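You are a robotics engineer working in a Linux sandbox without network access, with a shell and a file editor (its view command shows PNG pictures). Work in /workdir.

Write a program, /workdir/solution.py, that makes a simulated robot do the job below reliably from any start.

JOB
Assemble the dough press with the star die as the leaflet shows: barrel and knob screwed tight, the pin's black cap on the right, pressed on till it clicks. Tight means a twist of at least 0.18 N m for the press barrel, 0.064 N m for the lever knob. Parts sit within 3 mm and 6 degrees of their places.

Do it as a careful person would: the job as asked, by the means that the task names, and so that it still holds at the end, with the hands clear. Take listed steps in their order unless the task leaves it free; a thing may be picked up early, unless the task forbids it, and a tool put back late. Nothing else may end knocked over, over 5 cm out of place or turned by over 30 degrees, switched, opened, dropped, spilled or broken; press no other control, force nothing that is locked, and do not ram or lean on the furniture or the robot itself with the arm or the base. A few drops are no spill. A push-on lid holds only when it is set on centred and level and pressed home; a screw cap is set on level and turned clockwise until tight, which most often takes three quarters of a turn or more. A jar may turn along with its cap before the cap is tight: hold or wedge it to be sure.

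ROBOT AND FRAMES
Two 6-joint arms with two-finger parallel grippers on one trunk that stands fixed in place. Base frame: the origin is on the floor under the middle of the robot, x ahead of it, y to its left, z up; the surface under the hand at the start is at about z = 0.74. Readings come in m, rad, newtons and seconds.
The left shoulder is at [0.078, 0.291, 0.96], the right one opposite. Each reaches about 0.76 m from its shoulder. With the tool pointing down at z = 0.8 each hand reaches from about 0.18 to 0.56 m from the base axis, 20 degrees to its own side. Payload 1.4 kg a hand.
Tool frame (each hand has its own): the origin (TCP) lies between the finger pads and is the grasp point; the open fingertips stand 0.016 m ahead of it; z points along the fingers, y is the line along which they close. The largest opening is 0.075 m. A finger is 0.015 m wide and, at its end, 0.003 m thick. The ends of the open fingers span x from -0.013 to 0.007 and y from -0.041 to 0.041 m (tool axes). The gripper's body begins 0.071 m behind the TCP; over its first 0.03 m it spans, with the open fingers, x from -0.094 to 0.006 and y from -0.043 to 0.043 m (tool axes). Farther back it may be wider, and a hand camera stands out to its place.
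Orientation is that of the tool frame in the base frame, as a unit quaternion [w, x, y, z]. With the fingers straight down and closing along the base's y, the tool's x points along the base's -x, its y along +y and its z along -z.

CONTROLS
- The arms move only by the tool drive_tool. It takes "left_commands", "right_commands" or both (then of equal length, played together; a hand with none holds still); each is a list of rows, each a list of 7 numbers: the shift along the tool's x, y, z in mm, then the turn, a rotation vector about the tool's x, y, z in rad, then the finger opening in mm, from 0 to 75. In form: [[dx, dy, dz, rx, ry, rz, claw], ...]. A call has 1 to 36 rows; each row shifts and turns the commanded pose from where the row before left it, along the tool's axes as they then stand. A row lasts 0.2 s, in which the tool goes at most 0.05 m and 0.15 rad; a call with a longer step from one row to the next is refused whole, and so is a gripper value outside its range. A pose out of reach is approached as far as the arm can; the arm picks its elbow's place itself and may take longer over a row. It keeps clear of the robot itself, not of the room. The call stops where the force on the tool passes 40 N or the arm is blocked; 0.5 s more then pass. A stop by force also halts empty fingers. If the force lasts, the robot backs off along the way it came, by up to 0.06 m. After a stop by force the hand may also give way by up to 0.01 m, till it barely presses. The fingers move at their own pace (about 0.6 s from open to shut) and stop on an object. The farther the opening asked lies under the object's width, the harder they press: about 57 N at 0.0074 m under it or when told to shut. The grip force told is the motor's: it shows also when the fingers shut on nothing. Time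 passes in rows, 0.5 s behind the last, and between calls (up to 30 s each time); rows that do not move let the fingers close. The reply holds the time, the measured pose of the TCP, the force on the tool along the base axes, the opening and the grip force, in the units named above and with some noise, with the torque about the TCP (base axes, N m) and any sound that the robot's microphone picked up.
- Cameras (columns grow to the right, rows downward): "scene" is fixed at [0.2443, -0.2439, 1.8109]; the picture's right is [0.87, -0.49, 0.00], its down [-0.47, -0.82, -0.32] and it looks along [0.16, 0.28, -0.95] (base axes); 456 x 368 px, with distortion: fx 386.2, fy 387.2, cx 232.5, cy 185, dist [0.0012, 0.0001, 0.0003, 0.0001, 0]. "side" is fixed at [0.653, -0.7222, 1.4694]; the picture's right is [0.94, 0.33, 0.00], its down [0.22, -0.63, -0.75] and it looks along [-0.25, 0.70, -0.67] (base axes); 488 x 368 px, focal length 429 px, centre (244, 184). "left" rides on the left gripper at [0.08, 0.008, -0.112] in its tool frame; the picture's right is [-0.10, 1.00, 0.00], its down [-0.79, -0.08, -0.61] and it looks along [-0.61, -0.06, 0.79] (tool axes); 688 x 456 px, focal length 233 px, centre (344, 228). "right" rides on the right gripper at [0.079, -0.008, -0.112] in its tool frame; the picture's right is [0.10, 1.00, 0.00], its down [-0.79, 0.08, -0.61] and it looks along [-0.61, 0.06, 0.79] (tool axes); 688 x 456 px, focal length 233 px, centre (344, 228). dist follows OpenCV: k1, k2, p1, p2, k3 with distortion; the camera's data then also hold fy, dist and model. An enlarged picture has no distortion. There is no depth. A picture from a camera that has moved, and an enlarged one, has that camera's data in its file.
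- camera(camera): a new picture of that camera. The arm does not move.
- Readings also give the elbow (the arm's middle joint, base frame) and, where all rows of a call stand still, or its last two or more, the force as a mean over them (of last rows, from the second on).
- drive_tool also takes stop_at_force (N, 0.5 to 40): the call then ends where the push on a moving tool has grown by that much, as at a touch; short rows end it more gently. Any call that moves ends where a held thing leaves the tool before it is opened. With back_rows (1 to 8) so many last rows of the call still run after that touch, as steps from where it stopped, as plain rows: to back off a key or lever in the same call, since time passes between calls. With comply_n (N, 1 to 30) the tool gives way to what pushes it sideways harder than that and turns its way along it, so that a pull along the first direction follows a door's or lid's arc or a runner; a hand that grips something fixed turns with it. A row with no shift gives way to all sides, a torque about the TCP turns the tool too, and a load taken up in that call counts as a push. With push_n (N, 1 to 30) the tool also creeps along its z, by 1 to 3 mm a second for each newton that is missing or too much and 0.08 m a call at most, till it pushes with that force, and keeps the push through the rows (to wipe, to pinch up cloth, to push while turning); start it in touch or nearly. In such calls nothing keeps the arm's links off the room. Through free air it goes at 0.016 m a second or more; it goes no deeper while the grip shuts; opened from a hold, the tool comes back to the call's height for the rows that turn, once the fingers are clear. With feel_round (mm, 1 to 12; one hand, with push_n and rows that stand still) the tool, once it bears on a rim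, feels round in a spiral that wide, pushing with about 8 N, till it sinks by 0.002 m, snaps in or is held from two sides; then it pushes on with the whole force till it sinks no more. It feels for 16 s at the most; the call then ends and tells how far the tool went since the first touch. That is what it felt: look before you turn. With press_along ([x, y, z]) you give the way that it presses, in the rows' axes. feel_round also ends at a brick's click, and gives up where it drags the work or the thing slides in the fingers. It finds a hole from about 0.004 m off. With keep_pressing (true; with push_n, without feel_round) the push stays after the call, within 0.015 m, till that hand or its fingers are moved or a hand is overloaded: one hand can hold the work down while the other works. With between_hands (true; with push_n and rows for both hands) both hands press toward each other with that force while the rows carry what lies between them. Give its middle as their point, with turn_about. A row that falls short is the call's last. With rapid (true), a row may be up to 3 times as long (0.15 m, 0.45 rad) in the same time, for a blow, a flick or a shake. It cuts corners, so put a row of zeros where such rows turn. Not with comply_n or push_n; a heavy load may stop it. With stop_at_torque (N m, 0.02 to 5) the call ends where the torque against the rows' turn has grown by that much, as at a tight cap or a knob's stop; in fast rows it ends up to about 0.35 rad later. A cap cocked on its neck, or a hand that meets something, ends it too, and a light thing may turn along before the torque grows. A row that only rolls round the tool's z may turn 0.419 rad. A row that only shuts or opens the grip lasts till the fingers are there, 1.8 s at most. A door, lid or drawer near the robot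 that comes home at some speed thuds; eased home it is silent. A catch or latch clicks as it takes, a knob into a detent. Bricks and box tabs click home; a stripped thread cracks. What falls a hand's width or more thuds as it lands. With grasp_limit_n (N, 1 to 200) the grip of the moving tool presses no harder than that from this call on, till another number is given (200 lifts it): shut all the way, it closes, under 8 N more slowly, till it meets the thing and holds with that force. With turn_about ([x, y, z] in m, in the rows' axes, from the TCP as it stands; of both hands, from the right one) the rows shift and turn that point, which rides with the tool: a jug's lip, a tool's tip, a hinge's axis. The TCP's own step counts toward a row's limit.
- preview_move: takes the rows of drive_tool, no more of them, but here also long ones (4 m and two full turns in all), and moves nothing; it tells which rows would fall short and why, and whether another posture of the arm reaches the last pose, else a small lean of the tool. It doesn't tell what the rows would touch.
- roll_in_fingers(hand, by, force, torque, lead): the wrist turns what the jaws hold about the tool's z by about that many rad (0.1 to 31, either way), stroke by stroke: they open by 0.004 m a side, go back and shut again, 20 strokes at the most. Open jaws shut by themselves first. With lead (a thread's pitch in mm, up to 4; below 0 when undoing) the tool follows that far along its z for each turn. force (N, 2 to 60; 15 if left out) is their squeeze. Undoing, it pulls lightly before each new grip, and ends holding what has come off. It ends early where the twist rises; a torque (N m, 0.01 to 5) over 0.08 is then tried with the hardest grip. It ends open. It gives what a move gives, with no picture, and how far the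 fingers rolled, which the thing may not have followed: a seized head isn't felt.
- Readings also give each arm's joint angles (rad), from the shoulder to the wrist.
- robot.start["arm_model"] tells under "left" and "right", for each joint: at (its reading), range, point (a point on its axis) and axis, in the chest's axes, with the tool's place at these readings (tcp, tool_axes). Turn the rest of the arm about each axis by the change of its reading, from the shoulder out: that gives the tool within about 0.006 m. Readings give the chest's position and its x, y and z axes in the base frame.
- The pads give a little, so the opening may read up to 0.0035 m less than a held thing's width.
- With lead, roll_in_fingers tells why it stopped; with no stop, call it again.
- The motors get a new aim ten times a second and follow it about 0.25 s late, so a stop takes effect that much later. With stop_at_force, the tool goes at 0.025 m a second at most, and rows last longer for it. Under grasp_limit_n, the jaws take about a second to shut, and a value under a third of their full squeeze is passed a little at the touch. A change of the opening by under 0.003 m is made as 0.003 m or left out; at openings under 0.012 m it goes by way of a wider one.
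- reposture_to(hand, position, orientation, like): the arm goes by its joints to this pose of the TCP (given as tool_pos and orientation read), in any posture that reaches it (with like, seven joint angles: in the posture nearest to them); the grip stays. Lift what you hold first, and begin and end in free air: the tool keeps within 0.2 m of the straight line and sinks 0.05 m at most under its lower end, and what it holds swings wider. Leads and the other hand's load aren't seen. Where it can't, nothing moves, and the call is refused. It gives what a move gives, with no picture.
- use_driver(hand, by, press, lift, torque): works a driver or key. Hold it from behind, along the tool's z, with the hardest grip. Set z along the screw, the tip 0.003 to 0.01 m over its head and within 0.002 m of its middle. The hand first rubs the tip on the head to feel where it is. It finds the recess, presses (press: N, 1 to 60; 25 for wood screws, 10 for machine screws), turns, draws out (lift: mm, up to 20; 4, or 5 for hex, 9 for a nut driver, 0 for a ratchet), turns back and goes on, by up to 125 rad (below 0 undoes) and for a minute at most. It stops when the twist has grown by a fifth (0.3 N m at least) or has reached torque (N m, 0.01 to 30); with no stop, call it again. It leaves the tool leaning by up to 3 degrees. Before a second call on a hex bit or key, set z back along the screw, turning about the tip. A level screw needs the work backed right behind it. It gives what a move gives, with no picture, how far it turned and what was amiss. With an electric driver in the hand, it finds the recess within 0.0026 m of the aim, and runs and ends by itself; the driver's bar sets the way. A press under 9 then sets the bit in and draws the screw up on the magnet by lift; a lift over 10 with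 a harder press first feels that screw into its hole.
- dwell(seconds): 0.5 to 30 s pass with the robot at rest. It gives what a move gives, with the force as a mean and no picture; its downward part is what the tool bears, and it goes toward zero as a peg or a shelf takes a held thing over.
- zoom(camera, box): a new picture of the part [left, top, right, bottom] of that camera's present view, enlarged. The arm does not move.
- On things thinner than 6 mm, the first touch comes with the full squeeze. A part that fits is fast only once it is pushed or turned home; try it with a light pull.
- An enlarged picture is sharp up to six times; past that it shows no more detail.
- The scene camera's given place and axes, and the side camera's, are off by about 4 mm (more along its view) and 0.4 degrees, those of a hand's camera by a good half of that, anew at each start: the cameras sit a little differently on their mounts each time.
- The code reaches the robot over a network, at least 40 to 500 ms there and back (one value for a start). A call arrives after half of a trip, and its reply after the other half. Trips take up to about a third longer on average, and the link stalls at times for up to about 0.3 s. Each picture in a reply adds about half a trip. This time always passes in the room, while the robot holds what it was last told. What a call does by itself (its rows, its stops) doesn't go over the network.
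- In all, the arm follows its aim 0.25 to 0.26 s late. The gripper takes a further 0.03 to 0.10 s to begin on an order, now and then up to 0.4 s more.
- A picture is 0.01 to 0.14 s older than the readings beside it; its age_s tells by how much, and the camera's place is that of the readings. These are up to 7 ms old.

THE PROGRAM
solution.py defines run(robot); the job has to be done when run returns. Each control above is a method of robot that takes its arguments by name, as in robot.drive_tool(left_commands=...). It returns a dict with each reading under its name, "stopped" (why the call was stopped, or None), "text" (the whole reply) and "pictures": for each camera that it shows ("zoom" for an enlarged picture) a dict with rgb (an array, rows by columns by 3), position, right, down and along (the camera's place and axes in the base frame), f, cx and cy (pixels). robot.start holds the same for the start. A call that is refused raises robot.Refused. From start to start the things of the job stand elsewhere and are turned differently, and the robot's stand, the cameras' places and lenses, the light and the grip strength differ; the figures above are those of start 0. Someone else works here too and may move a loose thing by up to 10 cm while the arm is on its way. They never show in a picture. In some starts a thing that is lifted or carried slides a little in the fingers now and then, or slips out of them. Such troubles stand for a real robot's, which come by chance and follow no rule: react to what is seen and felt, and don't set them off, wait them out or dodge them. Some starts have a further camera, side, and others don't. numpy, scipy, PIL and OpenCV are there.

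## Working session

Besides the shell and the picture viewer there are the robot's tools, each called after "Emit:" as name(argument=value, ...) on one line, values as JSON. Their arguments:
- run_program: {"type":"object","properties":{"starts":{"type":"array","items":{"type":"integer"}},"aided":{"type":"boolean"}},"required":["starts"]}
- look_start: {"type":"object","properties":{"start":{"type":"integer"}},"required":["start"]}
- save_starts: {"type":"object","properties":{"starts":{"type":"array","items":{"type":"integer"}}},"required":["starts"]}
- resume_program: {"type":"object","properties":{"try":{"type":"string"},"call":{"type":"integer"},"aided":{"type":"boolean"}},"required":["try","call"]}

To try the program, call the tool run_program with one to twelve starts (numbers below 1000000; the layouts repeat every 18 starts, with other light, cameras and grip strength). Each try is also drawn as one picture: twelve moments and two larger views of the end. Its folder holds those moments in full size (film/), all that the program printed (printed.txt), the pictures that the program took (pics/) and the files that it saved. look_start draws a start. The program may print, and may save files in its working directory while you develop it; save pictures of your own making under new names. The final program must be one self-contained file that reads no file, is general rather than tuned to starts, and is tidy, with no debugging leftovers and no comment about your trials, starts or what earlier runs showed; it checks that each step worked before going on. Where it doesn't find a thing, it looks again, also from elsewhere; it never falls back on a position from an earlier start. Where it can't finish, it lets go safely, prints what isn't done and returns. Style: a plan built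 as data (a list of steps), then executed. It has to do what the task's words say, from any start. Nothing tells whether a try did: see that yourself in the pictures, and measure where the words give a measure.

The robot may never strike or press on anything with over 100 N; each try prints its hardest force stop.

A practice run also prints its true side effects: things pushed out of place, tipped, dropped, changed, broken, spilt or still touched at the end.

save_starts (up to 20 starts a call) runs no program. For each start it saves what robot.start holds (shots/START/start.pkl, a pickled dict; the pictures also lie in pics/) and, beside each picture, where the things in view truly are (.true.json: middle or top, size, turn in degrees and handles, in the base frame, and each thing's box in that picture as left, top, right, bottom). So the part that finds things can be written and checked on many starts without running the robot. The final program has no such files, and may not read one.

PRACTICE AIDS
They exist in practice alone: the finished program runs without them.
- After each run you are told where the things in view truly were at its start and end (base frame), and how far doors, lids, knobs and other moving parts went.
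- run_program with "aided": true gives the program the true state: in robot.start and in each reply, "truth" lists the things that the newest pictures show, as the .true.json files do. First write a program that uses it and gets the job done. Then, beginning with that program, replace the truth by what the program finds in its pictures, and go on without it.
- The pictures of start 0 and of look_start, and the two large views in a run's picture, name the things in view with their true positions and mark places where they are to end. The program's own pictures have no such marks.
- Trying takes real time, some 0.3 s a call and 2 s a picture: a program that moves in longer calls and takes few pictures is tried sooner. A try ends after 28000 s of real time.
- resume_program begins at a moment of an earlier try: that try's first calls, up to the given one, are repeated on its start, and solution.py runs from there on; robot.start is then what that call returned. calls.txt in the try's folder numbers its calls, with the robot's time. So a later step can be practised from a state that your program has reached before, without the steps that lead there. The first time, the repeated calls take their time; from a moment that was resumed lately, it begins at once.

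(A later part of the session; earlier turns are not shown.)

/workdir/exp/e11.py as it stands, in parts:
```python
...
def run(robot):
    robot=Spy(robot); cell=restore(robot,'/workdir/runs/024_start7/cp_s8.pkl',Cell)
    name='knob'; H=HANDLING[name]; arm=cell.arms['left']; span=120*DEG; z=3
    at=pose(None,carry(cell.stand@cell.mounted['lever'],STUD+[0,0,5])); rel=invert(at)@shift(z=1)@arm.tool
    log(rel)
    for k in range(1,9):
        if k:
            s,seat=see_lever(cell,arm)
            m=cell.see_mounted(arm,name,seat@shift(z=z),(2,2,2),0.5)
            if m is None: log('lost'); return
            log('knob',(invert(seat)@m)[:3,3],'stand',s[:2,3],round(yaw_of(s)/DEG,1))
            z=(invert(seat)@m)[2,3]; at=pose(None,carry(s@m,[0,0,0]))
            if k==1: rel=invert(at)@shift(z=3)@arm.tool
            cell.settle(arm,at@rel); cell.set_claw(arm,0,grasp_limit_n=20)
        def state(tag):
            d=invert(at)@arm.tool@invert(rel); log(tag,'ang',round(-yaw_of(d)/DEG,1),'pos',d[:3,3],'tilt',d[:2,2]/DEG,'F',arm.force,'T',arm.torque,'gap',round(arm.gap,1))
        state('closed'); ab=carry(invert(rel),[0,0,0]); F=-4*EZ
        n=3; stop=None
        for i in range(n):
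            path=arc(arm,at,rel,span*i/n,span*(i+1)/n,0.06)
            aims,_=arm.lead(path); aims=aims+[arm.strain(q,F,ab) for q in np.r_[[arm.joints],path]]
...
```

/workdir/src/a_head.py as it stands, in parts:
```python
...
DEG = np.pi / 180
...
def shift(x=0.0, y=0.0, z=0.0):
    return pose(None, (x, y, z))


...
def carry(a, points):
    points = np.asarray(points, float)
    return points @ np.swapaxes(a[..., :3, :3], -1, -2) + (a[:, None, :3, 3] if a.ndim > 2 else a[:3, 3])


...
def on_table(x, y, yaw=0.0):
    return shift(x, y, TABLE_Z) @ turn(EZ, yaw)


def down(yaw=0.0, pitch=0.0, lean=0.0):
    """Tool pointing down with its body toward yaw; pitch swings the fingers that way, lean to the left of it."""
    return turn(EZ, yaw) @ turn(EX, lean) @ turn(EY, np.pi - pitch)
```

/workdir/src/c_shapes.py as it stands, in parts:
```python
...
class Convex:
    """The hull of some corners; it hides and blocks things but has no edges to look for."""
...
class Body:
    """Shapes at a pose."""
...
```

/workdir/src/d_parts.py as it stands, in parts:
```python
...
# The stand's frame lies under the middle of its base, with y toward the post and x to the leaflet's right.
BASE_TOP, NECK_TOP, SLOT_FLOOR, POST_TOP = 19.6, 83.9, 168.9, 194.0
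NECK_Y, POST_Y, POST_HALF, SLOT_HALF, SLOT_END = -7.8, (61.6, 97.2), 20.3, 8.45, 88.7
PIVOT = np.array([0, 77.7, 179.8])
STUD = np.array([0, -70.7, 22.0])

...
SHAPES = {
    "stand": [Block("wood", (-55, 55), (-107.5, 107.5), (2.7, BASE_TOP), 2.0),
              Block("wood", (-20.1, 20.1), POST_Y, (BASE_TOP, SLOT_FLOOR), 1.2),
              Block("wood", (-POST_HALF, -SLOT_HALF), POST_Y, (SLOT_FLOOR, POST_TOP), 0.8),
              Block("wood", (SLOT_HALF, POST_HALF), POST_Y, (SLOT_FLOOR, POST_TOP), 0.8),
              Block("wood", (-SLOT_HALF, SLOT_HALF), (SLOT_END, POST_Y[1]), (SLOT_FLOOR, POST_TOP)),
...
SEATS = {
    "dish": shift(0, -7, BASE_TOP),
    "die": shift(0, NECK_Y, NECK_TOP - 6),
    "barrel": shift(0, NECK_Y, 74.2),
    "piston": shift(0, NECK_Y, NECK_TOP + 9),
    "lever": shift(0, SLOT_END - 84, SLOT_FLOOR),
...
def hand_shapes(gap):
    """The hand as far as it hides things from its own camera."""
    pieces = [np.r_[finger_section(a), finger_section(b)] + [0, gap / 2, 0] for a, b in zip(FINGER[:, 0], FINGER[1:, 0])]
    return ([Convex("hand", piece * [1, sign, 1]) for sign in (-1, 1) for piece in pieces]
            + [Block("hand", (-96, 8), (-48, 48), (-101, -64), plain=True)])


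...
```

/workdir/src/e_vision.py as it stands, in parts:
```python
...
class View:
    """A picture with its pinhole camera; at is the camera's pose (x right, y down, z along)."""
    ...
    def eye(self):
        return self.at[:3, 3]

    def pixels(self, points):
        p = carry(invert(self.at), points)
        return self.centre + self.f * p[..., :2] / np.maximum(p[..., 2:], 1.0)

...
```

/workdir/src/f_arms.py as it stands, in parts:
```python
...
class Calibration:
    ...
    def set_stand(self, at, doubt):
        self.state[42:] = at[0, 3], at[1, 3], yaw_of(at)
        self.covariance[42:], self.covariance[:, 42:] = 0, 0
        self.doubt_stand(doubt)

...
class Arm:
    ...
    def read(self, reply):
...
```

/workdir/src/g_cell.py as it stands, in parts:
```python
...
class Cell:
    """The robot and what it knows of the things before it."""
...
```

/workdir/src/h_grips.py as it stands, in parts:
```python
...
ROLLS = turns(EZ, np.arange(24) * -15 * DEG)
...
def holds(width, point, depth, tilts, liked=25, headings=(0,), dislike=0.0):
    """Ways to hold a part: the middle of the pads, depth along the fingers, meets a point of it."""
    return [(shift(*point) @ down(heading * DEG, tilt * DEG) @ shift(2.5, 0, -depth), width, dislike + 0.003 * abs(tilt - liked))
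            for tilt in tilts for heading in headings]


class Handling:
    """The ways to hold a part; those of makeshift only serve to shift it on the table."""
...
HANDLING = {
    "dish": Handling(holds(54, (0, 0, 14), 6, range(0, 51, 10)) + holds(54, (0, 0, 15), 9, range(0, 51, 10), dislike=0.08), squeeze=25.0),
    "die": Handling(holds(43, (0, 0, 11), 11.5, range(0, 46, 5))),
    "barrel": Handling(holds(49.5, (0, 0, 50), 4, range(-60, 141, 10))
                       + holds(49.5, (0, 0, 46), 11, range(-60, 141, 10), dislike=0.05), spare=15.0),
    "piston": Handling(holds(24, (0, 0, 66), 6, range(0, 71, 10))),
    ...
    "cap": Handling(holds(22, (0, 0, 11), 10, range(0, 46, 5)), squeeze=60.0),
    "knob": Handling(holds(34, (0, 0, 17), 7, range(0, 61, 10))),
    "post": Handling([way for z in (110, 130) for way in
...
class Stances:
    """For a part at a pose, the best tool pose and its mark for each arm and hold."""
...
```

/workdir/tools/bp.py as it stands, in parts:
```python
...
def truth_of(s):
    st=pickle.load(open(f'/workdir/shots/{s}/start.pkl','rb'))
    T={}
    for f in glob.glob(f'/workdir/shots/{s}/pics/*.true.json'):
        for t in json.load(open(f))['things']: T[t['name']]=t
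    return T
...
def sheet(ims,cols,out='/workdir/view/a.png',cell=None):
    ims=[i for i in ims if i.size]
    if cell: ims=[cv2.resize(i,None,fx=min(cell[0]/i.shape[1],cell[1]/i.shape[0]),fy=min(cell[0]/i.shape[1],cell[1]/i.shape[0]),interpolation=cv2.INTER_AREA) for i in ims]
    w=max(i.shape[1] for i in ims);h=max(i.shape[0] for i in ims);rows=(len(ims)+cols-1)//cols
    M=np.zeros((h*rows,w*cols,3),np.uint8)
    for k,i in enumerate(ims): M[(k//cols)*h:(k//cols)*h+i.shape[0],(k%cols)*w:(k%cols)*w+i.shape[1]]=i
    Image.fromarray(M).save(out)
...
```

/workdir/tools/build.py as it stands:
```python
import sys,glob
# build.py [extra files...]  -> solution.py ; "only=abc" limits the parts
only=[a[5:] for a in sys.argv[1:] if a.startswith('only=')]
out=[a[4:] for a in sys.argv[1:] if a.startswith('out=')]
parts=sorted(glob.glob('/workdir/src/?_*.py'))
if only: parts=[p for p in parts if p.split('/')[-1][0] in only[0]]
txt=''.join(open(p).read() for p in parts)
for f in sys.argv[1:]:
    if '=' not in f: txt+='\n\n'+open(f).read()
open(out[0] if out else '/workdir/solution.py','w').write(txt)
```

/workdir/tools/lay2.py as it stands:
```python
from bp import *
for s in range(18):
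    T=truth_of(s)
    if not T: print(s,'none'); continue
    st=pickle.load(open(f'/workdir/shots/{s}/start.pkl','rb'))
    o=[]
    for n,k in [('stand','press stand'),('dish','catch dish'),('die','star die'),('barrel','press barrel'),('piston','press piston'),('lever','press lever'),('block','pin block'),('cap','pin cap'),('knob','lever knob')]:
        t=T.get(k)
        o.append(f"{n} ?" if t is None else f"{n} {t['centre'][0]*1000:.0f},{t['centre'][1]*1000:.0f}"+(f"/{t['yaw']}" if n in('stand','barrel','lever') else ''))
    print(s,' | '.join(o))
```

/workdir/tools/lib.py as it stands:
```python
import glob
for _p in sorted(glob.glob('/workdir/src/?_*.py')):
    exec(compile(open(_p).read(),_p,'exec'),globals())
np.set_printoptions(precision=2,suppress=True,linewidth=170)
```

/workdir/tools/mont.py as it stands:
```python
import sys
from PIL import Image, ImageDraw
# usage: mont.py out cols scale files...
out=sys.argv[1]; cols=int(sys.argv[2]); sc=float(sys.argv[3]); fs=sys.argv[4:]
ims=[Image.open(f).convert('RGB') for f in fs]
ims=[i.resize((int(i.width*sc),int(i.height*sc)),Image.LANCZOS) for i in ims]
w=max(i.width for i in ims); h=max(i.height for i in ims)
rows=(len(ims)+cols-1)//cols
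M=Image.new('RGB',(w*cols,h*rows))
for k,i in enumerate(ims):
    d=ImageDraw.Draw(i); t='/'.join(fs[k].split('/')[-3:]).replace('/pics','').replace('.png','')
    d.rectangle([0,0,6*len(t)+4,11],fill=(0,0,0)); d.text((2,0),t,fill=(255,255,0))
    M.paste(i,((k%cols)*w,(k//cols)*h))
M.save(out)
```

View /workdir/view/m.png

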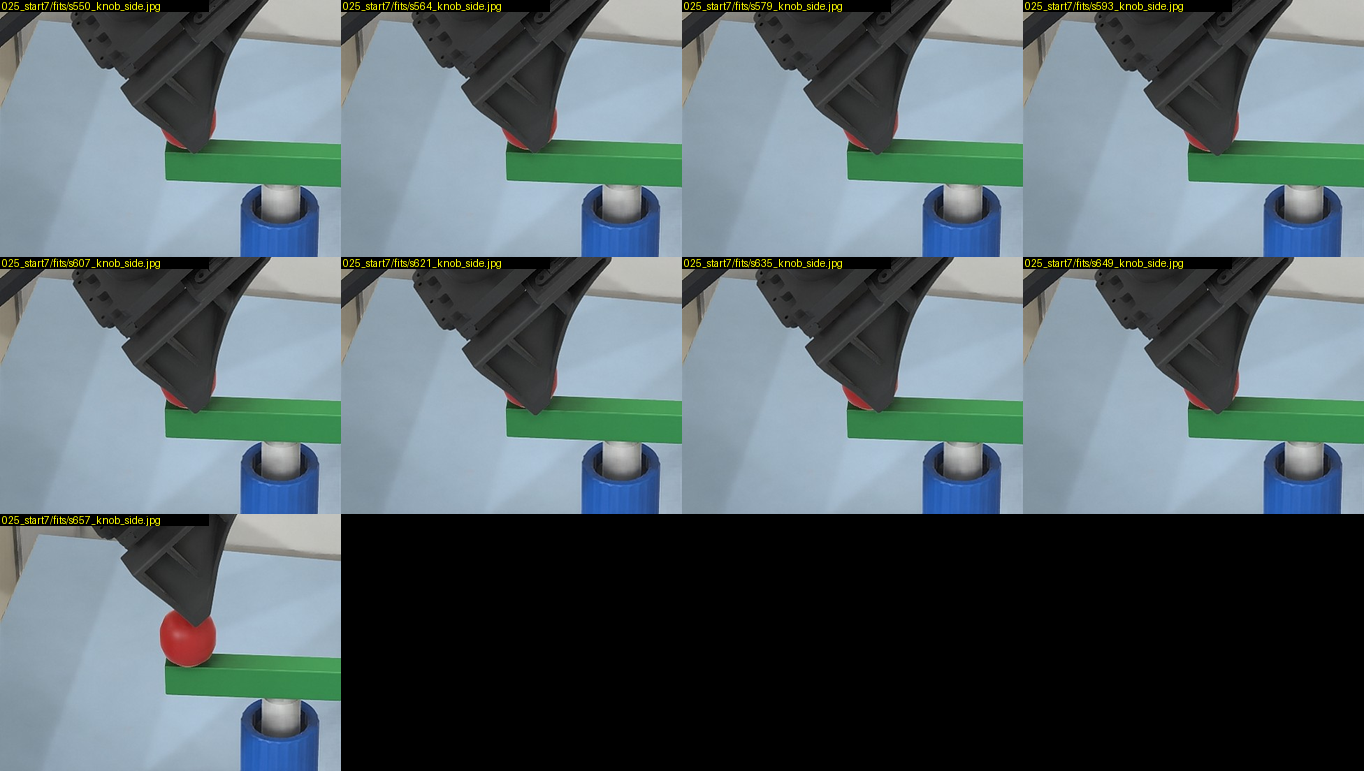

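```bash
cd /workdir; sed -i 's/024_start7\/cp_s8/025_start7\/cp_s8/; s/span=120\*DEG; z=3/span=120*DEG; z=0/; s/shift(z=3)@arm.tool/shift(z=1)@arm.tool/' exp/e11.py; python3 tools/build.py exp/dev.py exp/calib.py exp/steps.py exp/e11.py
```

```text
(no output)
```

Emit:
resume_program(try="025_start7", call=649, aided=true)

```text
start 7: the program ran to its end; ended at 1009 s after 43 calls; force stops 0; side effects: none; picture: runs/026_start7/film.png
truly, at the start (base frame, m): press stand middle [0.496, 0.088, 0.837], turned -88.0 degrees; catch dish middle [0.326, 0.316, 0.751], turned -92.0 degrees; star die middle [0.31, -0.022, 0.747], turned 122.0 degrees; press piston middle [0.44, -0.127, 0.777], turned 175.0 degrees; press lever middle [0.445, 0.376, 0.756], turned 55.0 degrees; pivot pin middle [0.544, 0.265, 0.78], turned 51.0 degrees; press barrel middle [0.528, -0.046, 0.775], turned 87.0 degrees; pin cap middle [0.443, -0.027, 0.749], turned -164.0 degrees; lever knob middle [0.382, -0.013, 0.757], turned 116.0 degrees; salt dough tub middle [0.358, -0.33, 0.771], turned -78.0 degrees; brown carton left bottom flap middle [0.323, -0.515, 0.748], turned to 0.0 degrees (shut 90.0, open 0.0); brown carton front bottom flap middle [0.319, -0.545, 0.742], turned to 0.0 degrees (shut 90.0, open 0.0); brown carton left wall middle [0.403, -0.515, 0.748], turned to 2.0 degrees (shut 90.0, open 0.0); play colour box middle [0.483, -0.325, 0.765], turned -97.0 degrees; brown carton left top flap middle [0.483, -0.515, 0.748], turned to 0.0 degrees (shut 90.0, open 0.0); pin block middle [0.544, 0.265, 0.762], turned -129.0 degrees
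truly, at the end (base frame, m): press stand middle [0.496, 0.085, 0.837], turned -87.0 degrees; catch dish middle [0.488, 0.085, 0.771], turned -113.0 degrees; press piston middle [0.489, 0.085, 0.87], turned -163.0 degrees; press lever middle [0.502, 0.086, 0.924], turned -88.0 degrees; pivot pin middle [0.573, 0.091, 0.919], turned -176.0 degrees; press barrel middle [0.488, 0.084, 0.85], turned 105.0 degrees; pin cap middle [0.575, 0.059, 0.919], turned -176.0 degrees; lever knob middle [0.432, 0.083, 0.947], turned 108.0 degrees; salt dough tub middle [0.358, -0.33, 0.771], turned -78.0 degrees; pin block middle [0.544, 0.265, 0.762], turned -129.0 degrees; noodle die middle [0.328, -0.1, 0.747], turned 90.0 degrees; brown carton left bottom flap middle [0.323, -0.515, 0.748], turned to 0.0 degrees (shut 90.0, open 0.0); brown carton front bottom flap middle [0.319, -0.545, 0.742], turned to 0.0 degrees (shut 90.0, open 0.0); play colour box middle [0.483, -0.325, 0.765], turned -97.0 degrees; brown carton left wall middle [0.403, -0.515, 0.748], turned to 2.0 degrees (shut 90.0, open 0.0); dough press leaflet middle [0.759, 0.044, 0.873], turned -83.0 degrees
truly, parts that move: brown carton left bottom flap turns from 90 (shut) to 0 (open) degrees: 0 at the start, 0 to 0 on the way, 0 at the end; brown carton front bottom flap turns from 90 (shut) to 0 (open) degrees: 0 at the start, 0 to 0 on the way, 0 at the end; brown carton left wall turns from 90 (shut) to 0 (open) degrees: 2 at the start, 2 to 2 on the way, 2 at the end; brown carton left top flap turns from 90 (shut) to 0 (open) degrees: 0 at the start, 0 to 0 on the way, 0 at the end
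```

```bash
cd /workdir; cut -c1-200 runs/026_start7/log.txt | grep -v "fit 0\|closed\|pressed\|settle\|relaxed" | sed "s/'name': 'lever knob', //; s/'size': .0.034, 0.034, 0.034., //"| tail -32
```

```text
[649 949s] [[-0.68 -0.53  0.5  -7.65]
 [-0.42  0.85  0.31 -1.01]
 [-0.59  0.   -0.8  19.01]
 [ 0.    0.    0.    1.  ]]
[651 949s] stud [ 5.33  1.03 -1.52] True
[653 949s] knob [-1.35  2.79 -0.89] stand [494.1   84.71] -87.2
[659 960s] turn 0 ang 40.0 pos [-0.69  0.64 -1.52] tilt [-0.29 -0.56] F [ 0.8 -0.5  3.7] T [ 0.03 -0.06  0.04] gap 33.1
[660 964s] turn 1 ang 80.0 pos [-1.86  1.14 -1.79] tilt [-0.2  -0.84] F [-3.   0.7  2.8] T [ 0.03 -0.12  0.  ] gap 33.1
[661 967s] turn 2 ang 120.1 pos [-1.57  1.47 -1.53] tilt [-0.72 -0.87] F [-2.8  0.   3.4] T [ 0.06 -0.17 -0.01] gap 33.1
[665 973s] {'centre': [0.432, 0.077, 0.947], 'yaw': -148.0, 'tilt': 0, 'foot_top_z': [0.93, 0.964]}
[665 973s] CHECKPOINT s1 call 665
[667 973s] stud [ 4.43  0.96 -1.61] True
[669 973s] knob [-1.56  2.81 -1.39] stand [495.47  83.84] -87.0
[673 982s] turn 0 ang 40.2 pos [-0.63  0.44 -0.93] tilt [-0.53 -0.41] F [-0.6 -0.7  3.8] T [ 0.   -0.02  0.01] gap 33.1
[674 986s] turn 1 ang 80.1 pos [-1.7   0.8  -1.01] tilt [-0.2  -0.35] F [-2.9  1.   3.8] T [ 0.04 -0.15  0.06] gap 33.1
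[675 989s] STOP drive_tool stopped in row 9 (left hand): the torque grew by the amount asked; the commanded pose is now the measured one
[675 989s] turn 2 ang 104.1 pos [-2.73  2.78  0.28] tilt [ 0.3  -0.76] F [ 0.5 -0.7  0.8] T [0.02 0.   0.03] gap 33.1
[675 989s] CHECKPOINT tight call 675
[676 991s] T 0 ang 104.3 pos [-2.53  3.91 -0.75] tilt [ 0.23 -1.04] F [0.1 0.6 4.1] T [-0.01 -0.08  0.04] gap 33.1
[677 993s] T 0.1 ang 104.5 pos [-2.83  3.43 -0.86] tilt [ 0.15 -1.09] F [ 0.3 -0.7  4.3] T [-0.08 -0.12  0.08] gap 33.1
[678 995s] T 0.2 ang 104.8 pos [-3.04  3.45 -0.96] tilt [ 0.09 -1.15] F [-1.6  0.3  3.8] T [ 0.   -0.13  0.18] gap 33.1
[679 997s] T 0.3 ang 104.9 pos [-3.33  3.17 -0.96] tilt [ 0.02 -1.19] F [ 0.  -0.5  3.4] T [ 0.04 -0.14  0.13] gap 33.1
[680 998s] T 0.4 ang 105.1 pos [-3.66  3.19 -0.98] tilt [ 0.02 -1.24] F [-1.3  0.4  2.9] T [ 0.02 -0.12  0.19] gap 33.1
[681 1000s] T 0.5 ang 105.5 pos [-4.08  3.36 -1.2 ] tilt [-0.1 -1.4] F [-0.8 -0.9  3. ] T [ 0.   -0.06  0.17] gap 33.1
[682 1002s] T 0.7 ang 106.0 pos [-4.18  3.36 -1.2 ] tilt [-0.28 -1.42] F [-1.6  1.5  2.6] T [ 0.06 -0.03  0.24] gap 33.1
[683 1004s] T 1.0 ang 107.0 pos [-4.33  3.04 -1.09] tilt [-0.78 -1.41] F [0.2 0.7 4.1] T [0.01 0.05 0.3 ] gap 33.1
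[688 1008s] stud [ 2.17  1.6  -4.85] True
[690 1008s] SEAT knob [ 0.07  2.91 -3.05] tilt 0.2
[690 1008s] stand [495.69  84.21] -87.2
[692 1008s] {'centre': [0.432, 0.083, 0.947], 'yaw': 108.0, 'tilt': 0, 'foot_top_z': [0.93, 0.964]} {'name': 'press lever', 'centre': [0.502, 0.086
[692 1008s] CHECKPOINT end call 692
[692 1008s] real 513.0295491218567
```

```bash
cd /workdir/tools; python3 lay2.py; (python3 t10.py 1 12 6 > /tmp/a.txt &  python3 t10.py 3 16 0 > /tmp/b.txt; wait); cat /tmp/a.txt /tmp/b.txt
```

```text
0 stand 488,72/-90.0 | dish 634,193 | die 325,-3 | barrel 585,-85/24.0 | piston 591,-231 | lever 308,255/178.0 | block 418,215 | cap 438,-214 | knob 456,-69
1 stand 475,33/99.0 | dish 369,203 | die 374,-110 | barrel 596,-103/-134.0 | piston 279,-129 | lever 538,266/66.0 | block 526,178 | cap 547,-211 | knob 437,-109
2 stand 550,-4/-80.0 | dish 351,69 | die 347,-71 | barrel 647,-137/-109.0 | piston 545,-242 | lever 465,244/18.0 | block 601,148 | cap 512,-161 | knob 427,-135
3 stand 518,49/86.0 | dish 299,258 | die 318,65 | barrel 509,-117/118.0 | piston 567,-220 | lever 495,332/63.0 | block 374,160 | cap 389,-137 | knob 369,-64
4 none
5 stand 507,91/-93.0 | dish 288,168 | die 462,-161 | barrel 588,-67/137.0 | piston 406,219 | lever 346,335/97.0 | block 515,203 | cap 397,-178 | knob 466,-88
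6 stand 607,71/-8.0 | dish 379,309 | die 426,34 | barrel 587,-157/-179.0 | piston 455,-86 | lever 533,272/-60.0 | block 443,152 | cap 444,-229 | knob 454,-175
7 stand 496,88/-88.0 | dish 326,316 | die 310,-22 | barrel 528,-46/87.0 | piston 440,-127 | lever 445,376/55.0 | block 544,265 | cap 443,-27 | knob 382,-13
8 stand 415,34/-86.0 | dish 565,154 | die 231,-42 | barrel 507,-102/127.0 | piston 439,-247 | lever 329,262/123.0 | block 367,137 | cap 363,-151 | knob 337,-84
9 stand 517,52/-82.0 | dish 347,351 | die 396,-153 | barrel 559,-122/112.0 | piston 284,5 | lever 451,186/-78.0 | block 321,77 | cap 421,-255 | knob 475,-99
10 stand 548,19/-94.0 | dish 372,138 | die 449,-94 | barrel 605,-143/90.0 | piston 534,-192 | lever 440,239/88.0 | block 499,138 | cap 440,-268 | knob 346,-33
11 stand 511,23/-84.0 | dish 385,173 | die 340,-63 | barrel 591,-108/88.0 | piston 564,-326 | lever 451,299/-49.0 | block 484,159 | cap 418,-129 | knob 506,-110
12 stand 402,56/81.0 | dish 452,224 | die 393,-147 | barrel 582,19/-91.0 | piston 560,-60 | lever 520,347/129.0 | block ? | cap 526,-195 | knob 435,-72
13 none
14 none
15 stand 505,33/-96.0 | dish 274,172 | die 327,19 | barrel 545,-99/151.0 | piston 362,-107 | lever 387,285/81.0 | block 576,145 | cap 456,-221 | knob 421,-76
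16 stand 610,77/-1.0 | dish 489,98 | die 474,-61 | barrel 625,-156/106.0 | piston 355,40 | lever 546,296/-89.0 | block 414,129 | cap 320,-188 | knob 473,-149
17 stand 463,119/-83.0 | dish 481,355 | die 319,6 | barrel 522,-66/14.0 | piston 488,-187 | lever 619,291/15.0 | block 509,276 | cap 447,-33 | knob 389,-44
1 [475.  33.] 99 dish X seat 0.00 0s | nudge 0.00 | die l20(0.78) 0s | barrel r-50(0.45)>l50(0.54) 2s | turn l 20 60 | piston l30(0.77) 0s | lever l30(0.73) 0s | pin X seat 0.59 0s | cap r0(0.41)>l25(0.55) 0s | knob l40(0.77) 0s | turn l 40 45
12 [402.  56.] 81 dish l0(0.45) 0s | nudge 0.00 | die r20(0.76) 0s | barrel r-60(0.26) 2s | turn l 10 90 | piston r30(0.76) 0s | lever l20(0.78) 0s | pin X seat 0.42 0s | cap r15(0.49)>l35(0.66) 0s | knob l30(0.82) 0s | turn l 30 105
6 [607.  71.] -8 dish r50(0.41) 0s | nudge 0.00 | die l45(0.72) 0s | barrel r-50(0.46)>l70(0.58) 2s | turn r 70 60 | piston l50(0.71) 0s | lever X seat 0.00 3s | pin r30(0.57) 0s | cap X seat 0.00 0s | knob l50(0.65) 0s | turn l 60 75
3 [518.  49.] 86 dish X seat 0.00 0s | nudge 0.00 | die l25(0.71) 0s | barrel r80(0.48) 0s | turn l 20 45 | piston r50(0.67) 0s | lever l30(0.69) 0s | pin r25(0.59) 0s | cap l35(0.66) 0s | knob l50(0.76) 0s | turn l 40 45
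16 [610.  77.] -1 dish l0(0.36)>r50(0.48) 0s | nudge 0.00 | die l45(0.71) 0s | barrel r100(0.14)>r80(0.60) 2s | turn r 80 75 | piston l50(0.71) 0s | lever X seat 0.00 2s | pin r30(0.69) 0s | cap X seat 0.00 0s | knob l50(0.63) 0s | turn l 60 60
0 [488.  72.] -90 dish l40(0.65) 0s | nudge 0.69 | die l30(0.78) 0s | barrel r130(0.39)>r80(0.59) 3s | turn l 30 135 | piston r50(0.71) 0s | lever l20(0.73) 0s | pin l30(0.58) 0s | cap r25(0.70) 0s | knob l30(0.83) 0s | turn l 30 120
```

```bash
cd /workdir; ls shots/1/pics; python3 tools/mont.py view/m.png 4 0.95 shots/{1,3,12,14,6,13,16,4}/pics/*scene.png
```

```text
000_left.json
000_left.png
000_left.true.json
000_right.json
000_right.png
000_right.true.json
000_scene.json
000_scene.png
000_scene.true.json
000_side.json
000_side.png
000_side.true.json
```

View /workdir/view/m.png

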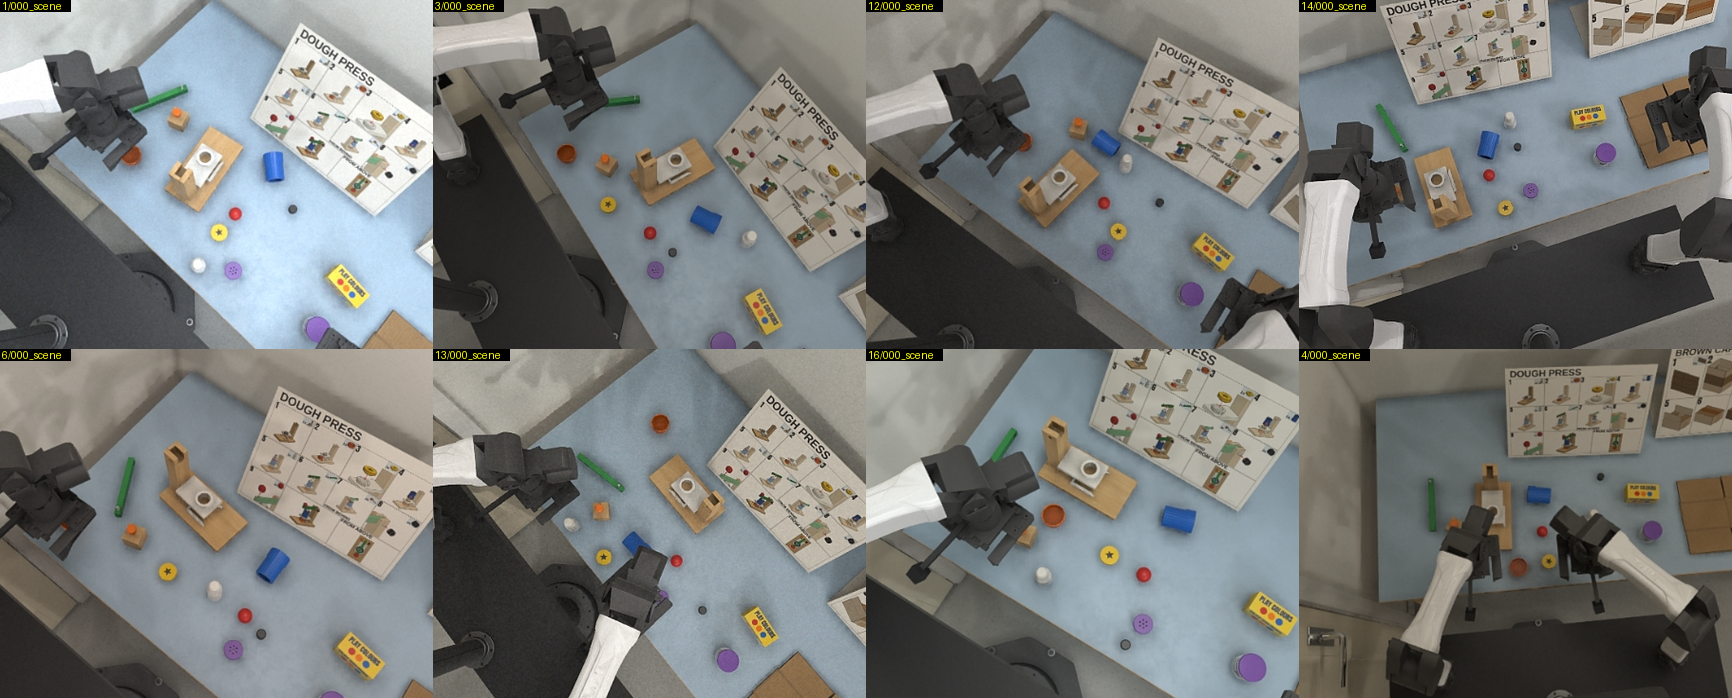

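```bash
cd /workdir/tools; cat refit.py | head -30; cat > t13.py <<'E'
from bp import *
import sys
def load(f):
    d=pickle.load(open(f,'rb')); v=View.__new__(View); v.rgb=d['rgb'].astype(np.float32); v.at=d['at']; v.f=d['f']; v.centre=d['centre']; v.size=np.array(v.rgb.shape[1::-1]); v.table=d['table']
    others=[Body(hand_shapes(n[1]) if isinstance(n,tuple) else SHAPES[n],at) for n,at in d['others']]
    return d,v,others
ims=[]
for f in sys.argv[1:]:
    d,v,o=load(f); b=Body(SHAPES[d['name']],d['result'])
    im=cv2.resize(v.rgb,None,fx=5,fy=5,interpolation=cv2.INTER_CUBIC).clip(0,255).astype(np.uint8)
    for y,c in ((88,(255,0,0)),(90,(0,255,0)),(92,(0,0,255)),(97.2,(255,0,255)),(61.6,(255,0,255))):
        for x in np.linspace(-8,8,9):
            p=v.pixels(carry(b.at,[x,y,POST_TOP])); cv2.circle(im,tuple(np.rint((p+.5)*5-.5).astype(int)),1,c,-1)
    p=((v.pixels(carry(b.at,[0,80,POST_TOP]))+.5)*5).astype(int)
    ims.append(im[max(p[1]-250,0):p[1]+250,max(p[0]-250,0):p[0]+250])
sheet(ims,3)
E
ls ../runs/020_start7/fits/*stand.pkl | head -12; python3 t13.py ../runs/021_start7/fits/{002,030}_stand.pkl ../runs/022_start7/fits/{001,002}_stand.pkl $(ls ../runs/020_start7/fits/*stand.pkl | sed -n '2p;6p')
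```

```text
from bp import *
import sys,time
ims=[]
for p in sys.argv[2:]:
    d=loadfit(p); v=d['view']; t=time.time(); f=Fit([v],Body(SHAPES[d['name']],d['guess']),d['modes'],d['others'])
    print(p[-24:],f'sup {f.support:.2f} cov {f.cover:.2f} shown {f.shown:.2f} n {f.count}',v6(step_between(d['result'],f.at)).round(1),f'{time.time()-t:.2f}s')
    im=draw(v,[Body(f.shapes,f.at)],d['others'],1,crop=25); ims.append(im)
c=int(sys.argv[1])
if c: sheet(ims,c,cell=(1500//c,1000//c))
../runs/020_start7/fits/003_stand.pkl
../runs/020_start7/fits/005_stand.pkl
../runs/020_start7/fits/007_stand.pkl
../runs/020_start7/fits/015_stand.pkl
../runs/020_start7/fits/017_stand.pkl
../runs/020_start7/fits/019_stand.pkl
../runs/020_start7/fits/020_stand.pkl
../runs/020_start7/fits/024_stand.pkl
../runs/020_start7/fits/026_stand.pkl
../runs/020_start7/fits/028_stand.pkl
../runs/020_start7/fits/030_stand.pkl
../runs/020_start7/fits/032_stand.pkl
```

View /workdir/view/a.png

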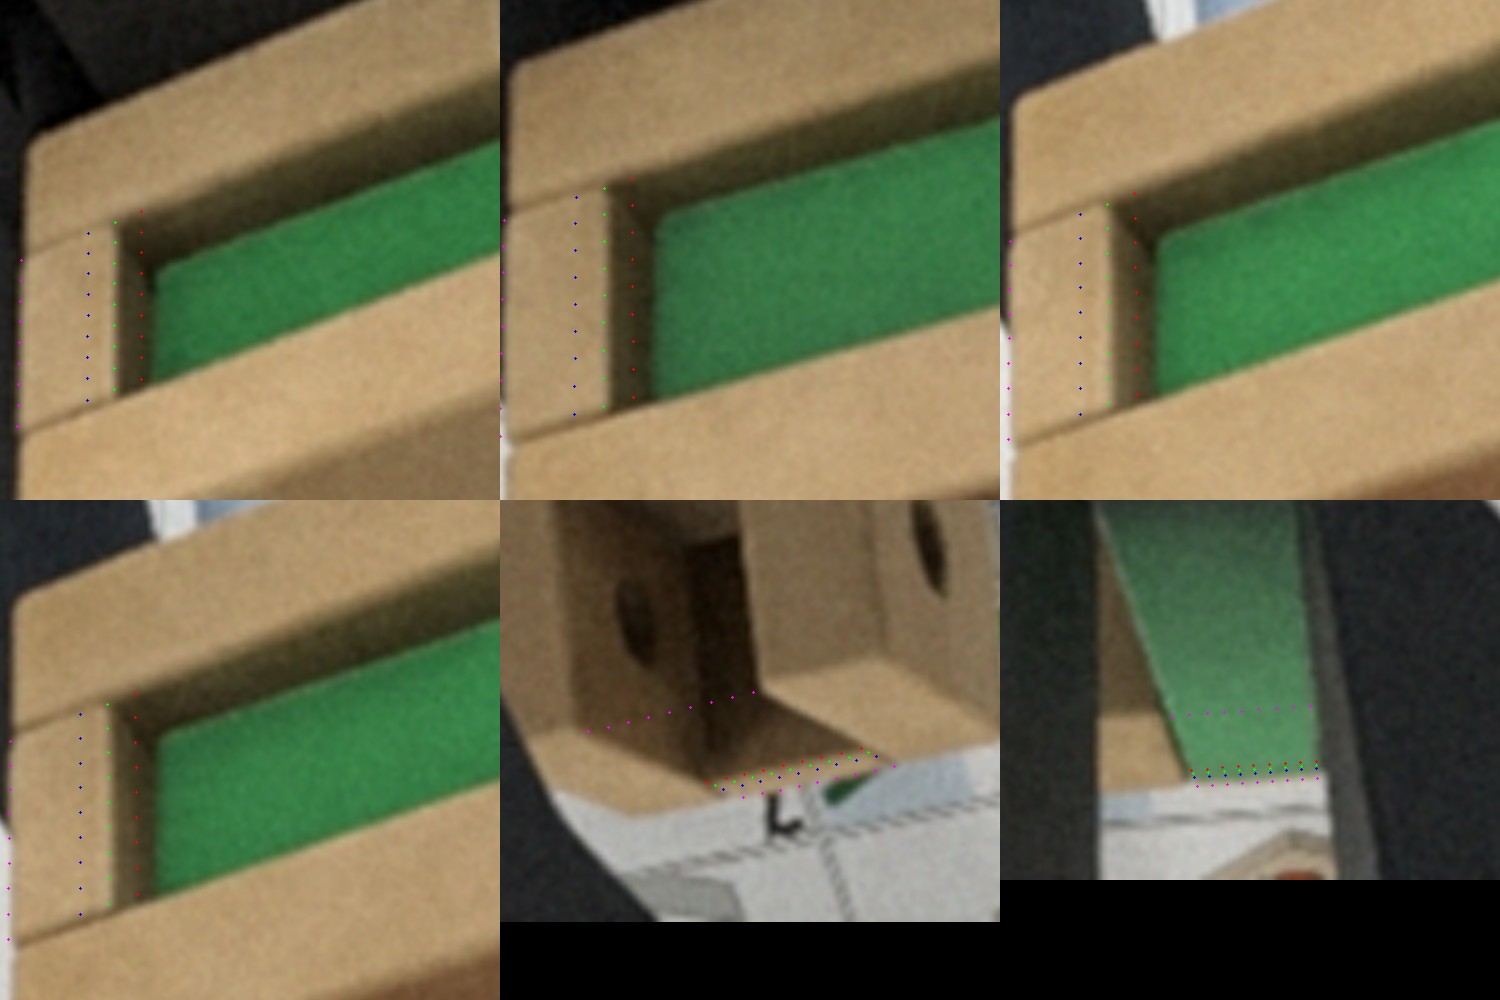

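```bash
cd /workdir; python3 - <<'E'
p='src/d_parts.py'; s=open(p).read()
s=s.replace("19.6, 83.9, 168.9, 194.0","19.6, 83.9, 168.5, 194.0").replace("8.45, 88.7","8.45, 89.8").replace("[0, 77.7, 179.8]","[0, 77.8, 179.5]").replace("[0, -70.7, 22.0]","[0, -69.8, 22.0]")
open(p,'w').write(s)
p='src/h_grips.py'; s=open(p).read()
a=s.index('    "knob": Handling('); b=s.index('    "nudge"')
s=s[:a]+'''    "knob": Handling(holds(34, (0, 0, 18), 8, range(0, 51, 10), liked=15), spare=20.0),
    "stand": Handling(holds(35.6, (0, 79.4, 158), 2, range(-45, 46, 15), liked=0, headings=(0, 180))
                      + holds(40.6, (0, 76, 176), 2, range(-45, 46, 15), liked=0, headings=(90, -90), dislike=0.1),
                      squeeze=60.0, lift=55.0, rolls=ROLLS[:1]),
    "post": Handling([way for z in (105, 120, 135) for way in
                      holds(35.6, (0, 79.4, z), 3, range(20, 101, 10), liked=55, headings=(180,))],
                     squeeze=40.0, spare=22.0, rolls=ROLLS[:1]),
    "press": Handling([(shift(z=70) @ down(0, tilt * DEG) @ shift(-5.5, 0, -16), 0, 0.003 * tilt) for tilt in range(10, 51, 10)]),
'''+s[b:]
open(p,'w').write(s)
E
cd tools; cat > t14.py <<'E'
from bp import *
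import sys,os,time
os.chdir('/tmp'); exec(open('/workdir/exp/dev.py').read())
class R: pass
r=R(); r.start=pickle.load(open('/workdir/shots/0/start.pkl','rb')); cell=Cell(r)
B=665
cell.clutter=[Body([Convex('white',[(B+dx,y,740+z) for y in(-500,300) for dx,z in((0,0),(193,265),(193,0))])],np.eye(4))]
def marks(x,y,yaw):
    cell.calibration.set_stand(on_table(x,y,yaw*DEG),1); cell.mounted={}; S=cell.stand; Rr=S[:3,:3]; o={}
    def st(n,at,back,gap=None,without=None,**k): return Stances(cell,n,S@at,Rr@back,HANDLING[n].slack if gap is None else gap,[n] if without is None else without,**k).marks
    o['dish']=st('dish',shift(0,-68,BASE_TOP),[0,0,35],tries=4).max()
    o['nudge']=st('nudge',SEATS['dish']@shift(y=-27),[0,-70,0],0).max()
    o['barrel']=st('barrel',SEATS['barrel'],[0,0,30],sweep=6)[:,6:14].max()
    cell.mounted={n:SEATS[n] for n in('barrel','piston')}
    o['lever']=(st('lever',SEATS['lever']@shift(y=-4),[0,0,45])*HANDLING['lever'].proper).max()
    cell.mounted['lever']=SEATS['lever']
    o['pin']=st('pin',shift(-5)@SEATS['pin'],[-66,0,0],tries=4)[0].max()
    o['post']=st('post',np.eye(4),[35,0,25],HANDLING['post'].wide)[1].max()
    o['press']=st('press',SEATS['pin'],[-25,0,0],0,tries=4)[0].max()
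    o['cap']=st('cap',shift(3)@SEATS['cap'],[28,0,0],tries=4)[1].max()
    o['knob']=st('knob',SEATS['knob'],[0,0,30],sweep=7).max()
    return o
for yaw in map(int,sys.argv[1:]):
    print('yaw',yaw)
    for x in (400,440,480,520,555):
        print(x,' '.join((lambda o:f'{y:4d}:{min(o.values()):.2f} {min(o,key=o.get):6s}')(marks(x,y,yaw)) for y in (-80,-40,0,40,80,120,160)),flush=True)
E
time (python3 t14.py -120 -105 -90 > /tmp/a.txt &  python3 t14.py -75 -60 > /tmp/b.txt; wait); cat /tmp/a.txt /tmp/b.txt; python3 - <<'E'
from bp import *
for s in range(18):
    T=truth_of(s); print(s,[(n[:12],t['centre'],t.get('size'),t.get('yaw')) for n,t in T.items() if 'leaflet' in n or 'board' in n or 'sheet' in n], [n for n in T if 'carton' not in n and 'press' not in n and 'pin' not in n and n not in('catch dish','star die','lever knob','noodle die','salt dough tub','play colour box')])
E
```

```text
yaw -120
400  -80:0.50 cap     -40:0.47 cap       0:0.44 cap      40:0.50 cap      80:0.53 cap     120:0.48 nudge   160:0.48 nudge 
440  -80:0.50 cap     -40:0.51 cap       0:0.54 cap      40:0.56 cap      80:0.59 cap     120:0.59 press   160:0.54 pin   
480  -80:0.59 cap     -40:0.59 press     0:0.59 press    40:0.58 press    80:0.53 press   120:0.49 press   160:0.45 press 
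520  -80:0.51 press   -40:0.56 press     0:0.56 press    40:0.49 press    80:0.43 press   120:0.36 press   160:0.31 press 
555  -80:0.00 lever   -40:0.00 lever     0:0.41 pin      40:0.43 pin      80:0.39 press   120:0.36 press   160:0.00 pin   
yaw -105
400  -80:0.55 post    -40:0.56 cap       0:0.55 cap      40:0.59 cap      80:0.61 nudge   120:0.41 nudge   160:0.00 nudge 
440  -80:0.54 post    -40:0.62 press     0:0.62 press    40:0.62 press    80:0.62 press   120:0.62 press   160:0.59 nudge 
480  -80:0.54 post    -40:0.61 post      0:0.62 press    40:0.62 press    80:0.60 press   120:0.60 press   160:0.60 press 
520  -80:0.53 post    -40:0.58 lever     0:0.61 press    40:0.59 press    80:0.59 press   120:0.59 press   160:0.57 press 
555  -80:0.53 post    -40:0.00 lever     0:0.00 lever    40:0.59 press    80:0.59 press   120:0.54 post    160:0.42 post  
yaw -90
400  -80:0.41 post    -40:0.45 post      0:0.51 post     40:0.57 post     80:0.62 press   120:0.62 press   160:0.62 pin   
440  -80:0.40 post    -40:0.44 post      0:0.49 post     40:0.55 post     80:0.61 post    120:0.62 press   160:0.62 pin   
480  -80:0.40 post    -40:0.43 post      0:0.48 post     40:0.53 post     80:0.57 post    120:0.56 post    160:0.53 post  
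520  -80:0.00 post    -40:0.38 post      0:0.42 post     40:0.40 post     80:0.47 post    120:0.41 post    160:0.00 post  
555  -80:0.00 post    -40:0.00 post      0:0.00 lever    40:0.00 post     80:0.00 post    120:0.00 post    160:0.00 post  
yaw -75
400  -80:0.37 post    -40:0.38 post      0:0.39 post     40:0.42 post     80:0.45 post    120:0.49 post    160:0.45 post  
440  -80:0.00 post    -40:0.00 post      0:0.34 post     40:0.36 post     80:0.00 post    120:0.00 post    160:0.00 post  
480  -80:0.00 post    -40:0.00 post      0:0.00 post     40:0.00 post     80:0.00 post    120:0.00 post    160:0.00 post  
520  -80:0.00 post    -40:0.00 post      0:0.00 post     40:0.00 post     80:0.00 post    120:0.00 post    160:0.00 post  
555  -80:0.00 post    -40:0.00 post      0:0.00 lever    40:0.00 lever    80:0.00 post    120:0.00 post    160:0.00 post  
yaw -60
400  -80:0.00 post    -40:0.00 post      0:0.00 post     40:0.00 post     80:0.00 post    120:0.00 post    160:0.00 post  
440  -80:0.00 post    -40:0.00 post      0:0.00 post     40:0.00 post     80:0.00 post    120:0.00 post    160:0.00 post  
480  -80:0.00 post    -40:0.00 post      0:0.00 post     40:0.00 post     80:0.00 post    120:0.00 post    160:0.00 post  
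520  -80:0.00 post    -40:0.00 post      0:0.00 post     40:0.00 post     80:0.00 post    120:0.00 post    160:0.00 post  
555  -80:0.00 post    -40:0.00 post      0:0.00 post     40:0.00 lever    80:0.00 lever   120:0.00 post    160:0.00 post  
0 [] []
1 [] []
2 [] ['door lever']
3 [] []
4 [] []
5 [] []
6 [] ['door lever']
7 [] []
8 [('dough press ', [0.716, -0.175, 0.873], [0.42, 0.193, 0.265], -90.0)] ['door lever']
9 [] []
10 [] []
11 [] []
12 [] []
13 [] []
14 [] []
15 [] []
16 [] []
17 [] ['door lever']
real	0m40.128s
user	1m11.908s
sys	0m0.667s
```

```bash
cd /workdir; cat tools/bp.py | sed -n '40,80p'; python3 - <<'E'
import pickle
st=pickle.load(open('shots/0/start.pkl','rb'))
print({k:(v if k!='rgb' else v.shape) for k,v in st['pictures']['scene'].items()})
for s in range(18):
    p=pickle.load(open(f'shots/{s}/start.pkl','rb'))['pictures']['scene']; print(s,p['position'],p['rgb'].shape,round(p['f']),p.get('dist'))
E
```

```text
def raw_points(shapes,eye,step):
    return np.concatenate([e[0] for s in shapes for e in s.edges(eye,step)])
def fit_dims(make,dims,free,items,rounds=((10,5),(8,3),(6,2),(5,1.5),(4,1.2),(4,1)),prior=3.0):
    """items: dicts with view, at, modes, others"""
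    d=dict(dims)
    for reach,width in rounds:
        H=np.eye(len(free))/prior**2; b=np.array([(dims[k]-d[k])/prior**2 for k in free]); sup=[]
        for it in items:
            v=it['view']; sh=make(d)
            f=Fit([v],Body(sh,it['at']),it['modes'],it['others'],search=False); it['at']=f.at; sup.append(f.support)
            body=Body(sh,f.at); o=Outline(v,body,it['others'],reach)
            if len(o.points)<10: continue
            eye=carry(invert(f.at),v.eye); step=max(4*np.linalg.norm(body.corners().mean(0)-v.eye)/v.f[0],0.8)
            P0=raw_points(sh,eye,step)
            from scipy.spatial import cKDTree
            idx=cKDTree(P0).query(o.points)[1]
            J=[]
            for k in free:
                for eps in (1e-4,-1e-4):
                    P1=raw_points(make({**d,k:d[k]+eps}),eye,step)
                    if P1.shape==P0.shape and np.abs(P1-P0).max()<0.01: break
                else: P1=P0
                J.append(((v.pixels(carry(f.at,P1[idx]))-o.pixels)*o.normals).sum(1)/eps)
            J=np.array(J).T; R=o.rates(f.at,it['modes']); g,m=o.nearest(np.zeros(len(idx)),width); w=m*o.worth/(width*1.5)**2
            Hrr=np.linalg.inv(R.T@(R*w[:,None])+np.eye(R.shape[1])*0.1); Hjr=J.T@(R*w[:,None])
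            H+=J.T@(J*w[:,None])-Hjr@Hrr@Hjr.T; b+=J.T@(w*g)-Hjr@Hrr@(R.T@(w*g))
        x=np.linalg.solve(H,b)
        for k,dx in zip(free,x): d[k]+=dx*1.3
        print(round(np.mean(sup),3),{k:round(float(d[k]),2) for k in free})
    print('sd',dict(zip(free,np.sqrt(np.diag(np.linalg.inv(H))).round(2).tolist())))
    return d
def loadfit(p):
    d=pickle.load(open(p,'rb')); v=View.__new__(View); v.rgb=d['rgb'].astype(np.float32); v.at,v.f,v.centre,v.table=d['at'],d['f'],d['centre'],d['table']; v.size=np.array(v.rgb.shape[1::-1])
    d['view']=v; d['others']=[Body(hand_shapes(n[1]) if isinstance(n,tuple) else SHAPES[n],at) for n,at in d['others']]; d['path']=p
    return d
{'position': array([ 0.2443, -0.2439,  1.8109]), 'right': array([ 0.8708, -0.4916,  0.    ]), 'down': array([-0.4658, -0.825 , -0.3199]), 'along': array([ 0.1573,  0.2786, -0.9474]), 'f': 386.2, 'cx': 232.5, 'cy': 185.0, 'fy': 387.2, 'dist': array([0.0012, 0.0001, 0.0003, 0.0001, 0.    ]), 'model': 'radial', 'age_s': 0.116, 'rgb': (368, 456, 3)}
0 [ 0.2443 -0.2439  1.8109] (368, 456, 3) 386 [0.0012 0.0001 0.0003 0.0001 0.    ]
1 [ 0.2661 -0.2237  1.7916] (368, 456, 3) 429 [0.0012 0.0001 0.0003 0.0001 0.    ]
2 [0.6046 0.1657 1.8328] (368, 456, 3) 429 [0.0012 0.0001 0.0003 0.0001 0.    ]
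3 [ 0.2432 -0.2769  1.7914] (368, 456, 3) 426 [0.0012 0.0001 0.0003 0.0001 0.    ]
4 [0.1009 0.0977 2.149 ] (368, 456, 3) 503 [0.0012 0.0001 0.0003 0.0001 0.    ]
5 [ 0.1506 -0.239   1.8234] (368, 456, 3) 486 [0.0012 0.0001 0.0003 0.0001 0.    ]
6 [ 0.2365 -0.2699  1.7914] (368, 456, 3) 476 [0.0012 0.0001 0.0003 0.0001 0.    ]
7 [ 0.2066 -0.116   1.824 ] (368, 456, 3) 377 [0.0012 0.0001 0.0003 0.0001 0.    ]
8 [0.0811 0.02   1.8425] (368, 456, 3) 478 [0.0012 0.0001 0.0003 0.0001 0.    ]
9 [0.5215 0.3772 1.781 ] (368, 456, 3) 445 [0.0012 0.0001 0.0003 0.0001 0.    ]
10 [ 0.0304 -0.3508  2.092 ] (368, 456, 3) 503 [0.0012 0.0001 0.0003 0.0001 0.    ]
11 [ 0.2675 -0.243   1.8003] (368, 456, 3) 445 [0.0012 0.0001 0.0003 0.0001 0.    ]
12 [ 0.1642 -0.2075  1.8014] (368, 456, 3) 416 [0.0012 0.0001 0.0003 0.0001 0.    ]
13 [ 0.3823 -0.1647  1.8616] (368, 456, 3) 415 [0.0012 0.0001 0.0003 0.0001 0.    ]
14 [ 0.1574 -0.0128  1.8228] (368, 456, 3) 401 [0.0012 0.0001 0.0003 0.0001 0.    ]
15 [ 0.6508 -0.2434  2.1431] (368, 456, 3) 503 [0.0012 0.0001 0.0003 0.0001 0.    ]
16 [ 0.2427 -0.1371  1.8037] (368, 456, 3) 498 [0.0012 0.0001 0.0003 0.0001 0.    ]
17 [0.2645 0.2583 1.8206] (368, 456, 3) 441 [0.0012 0.0001 0.0003 0.0001 0.    ]
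```

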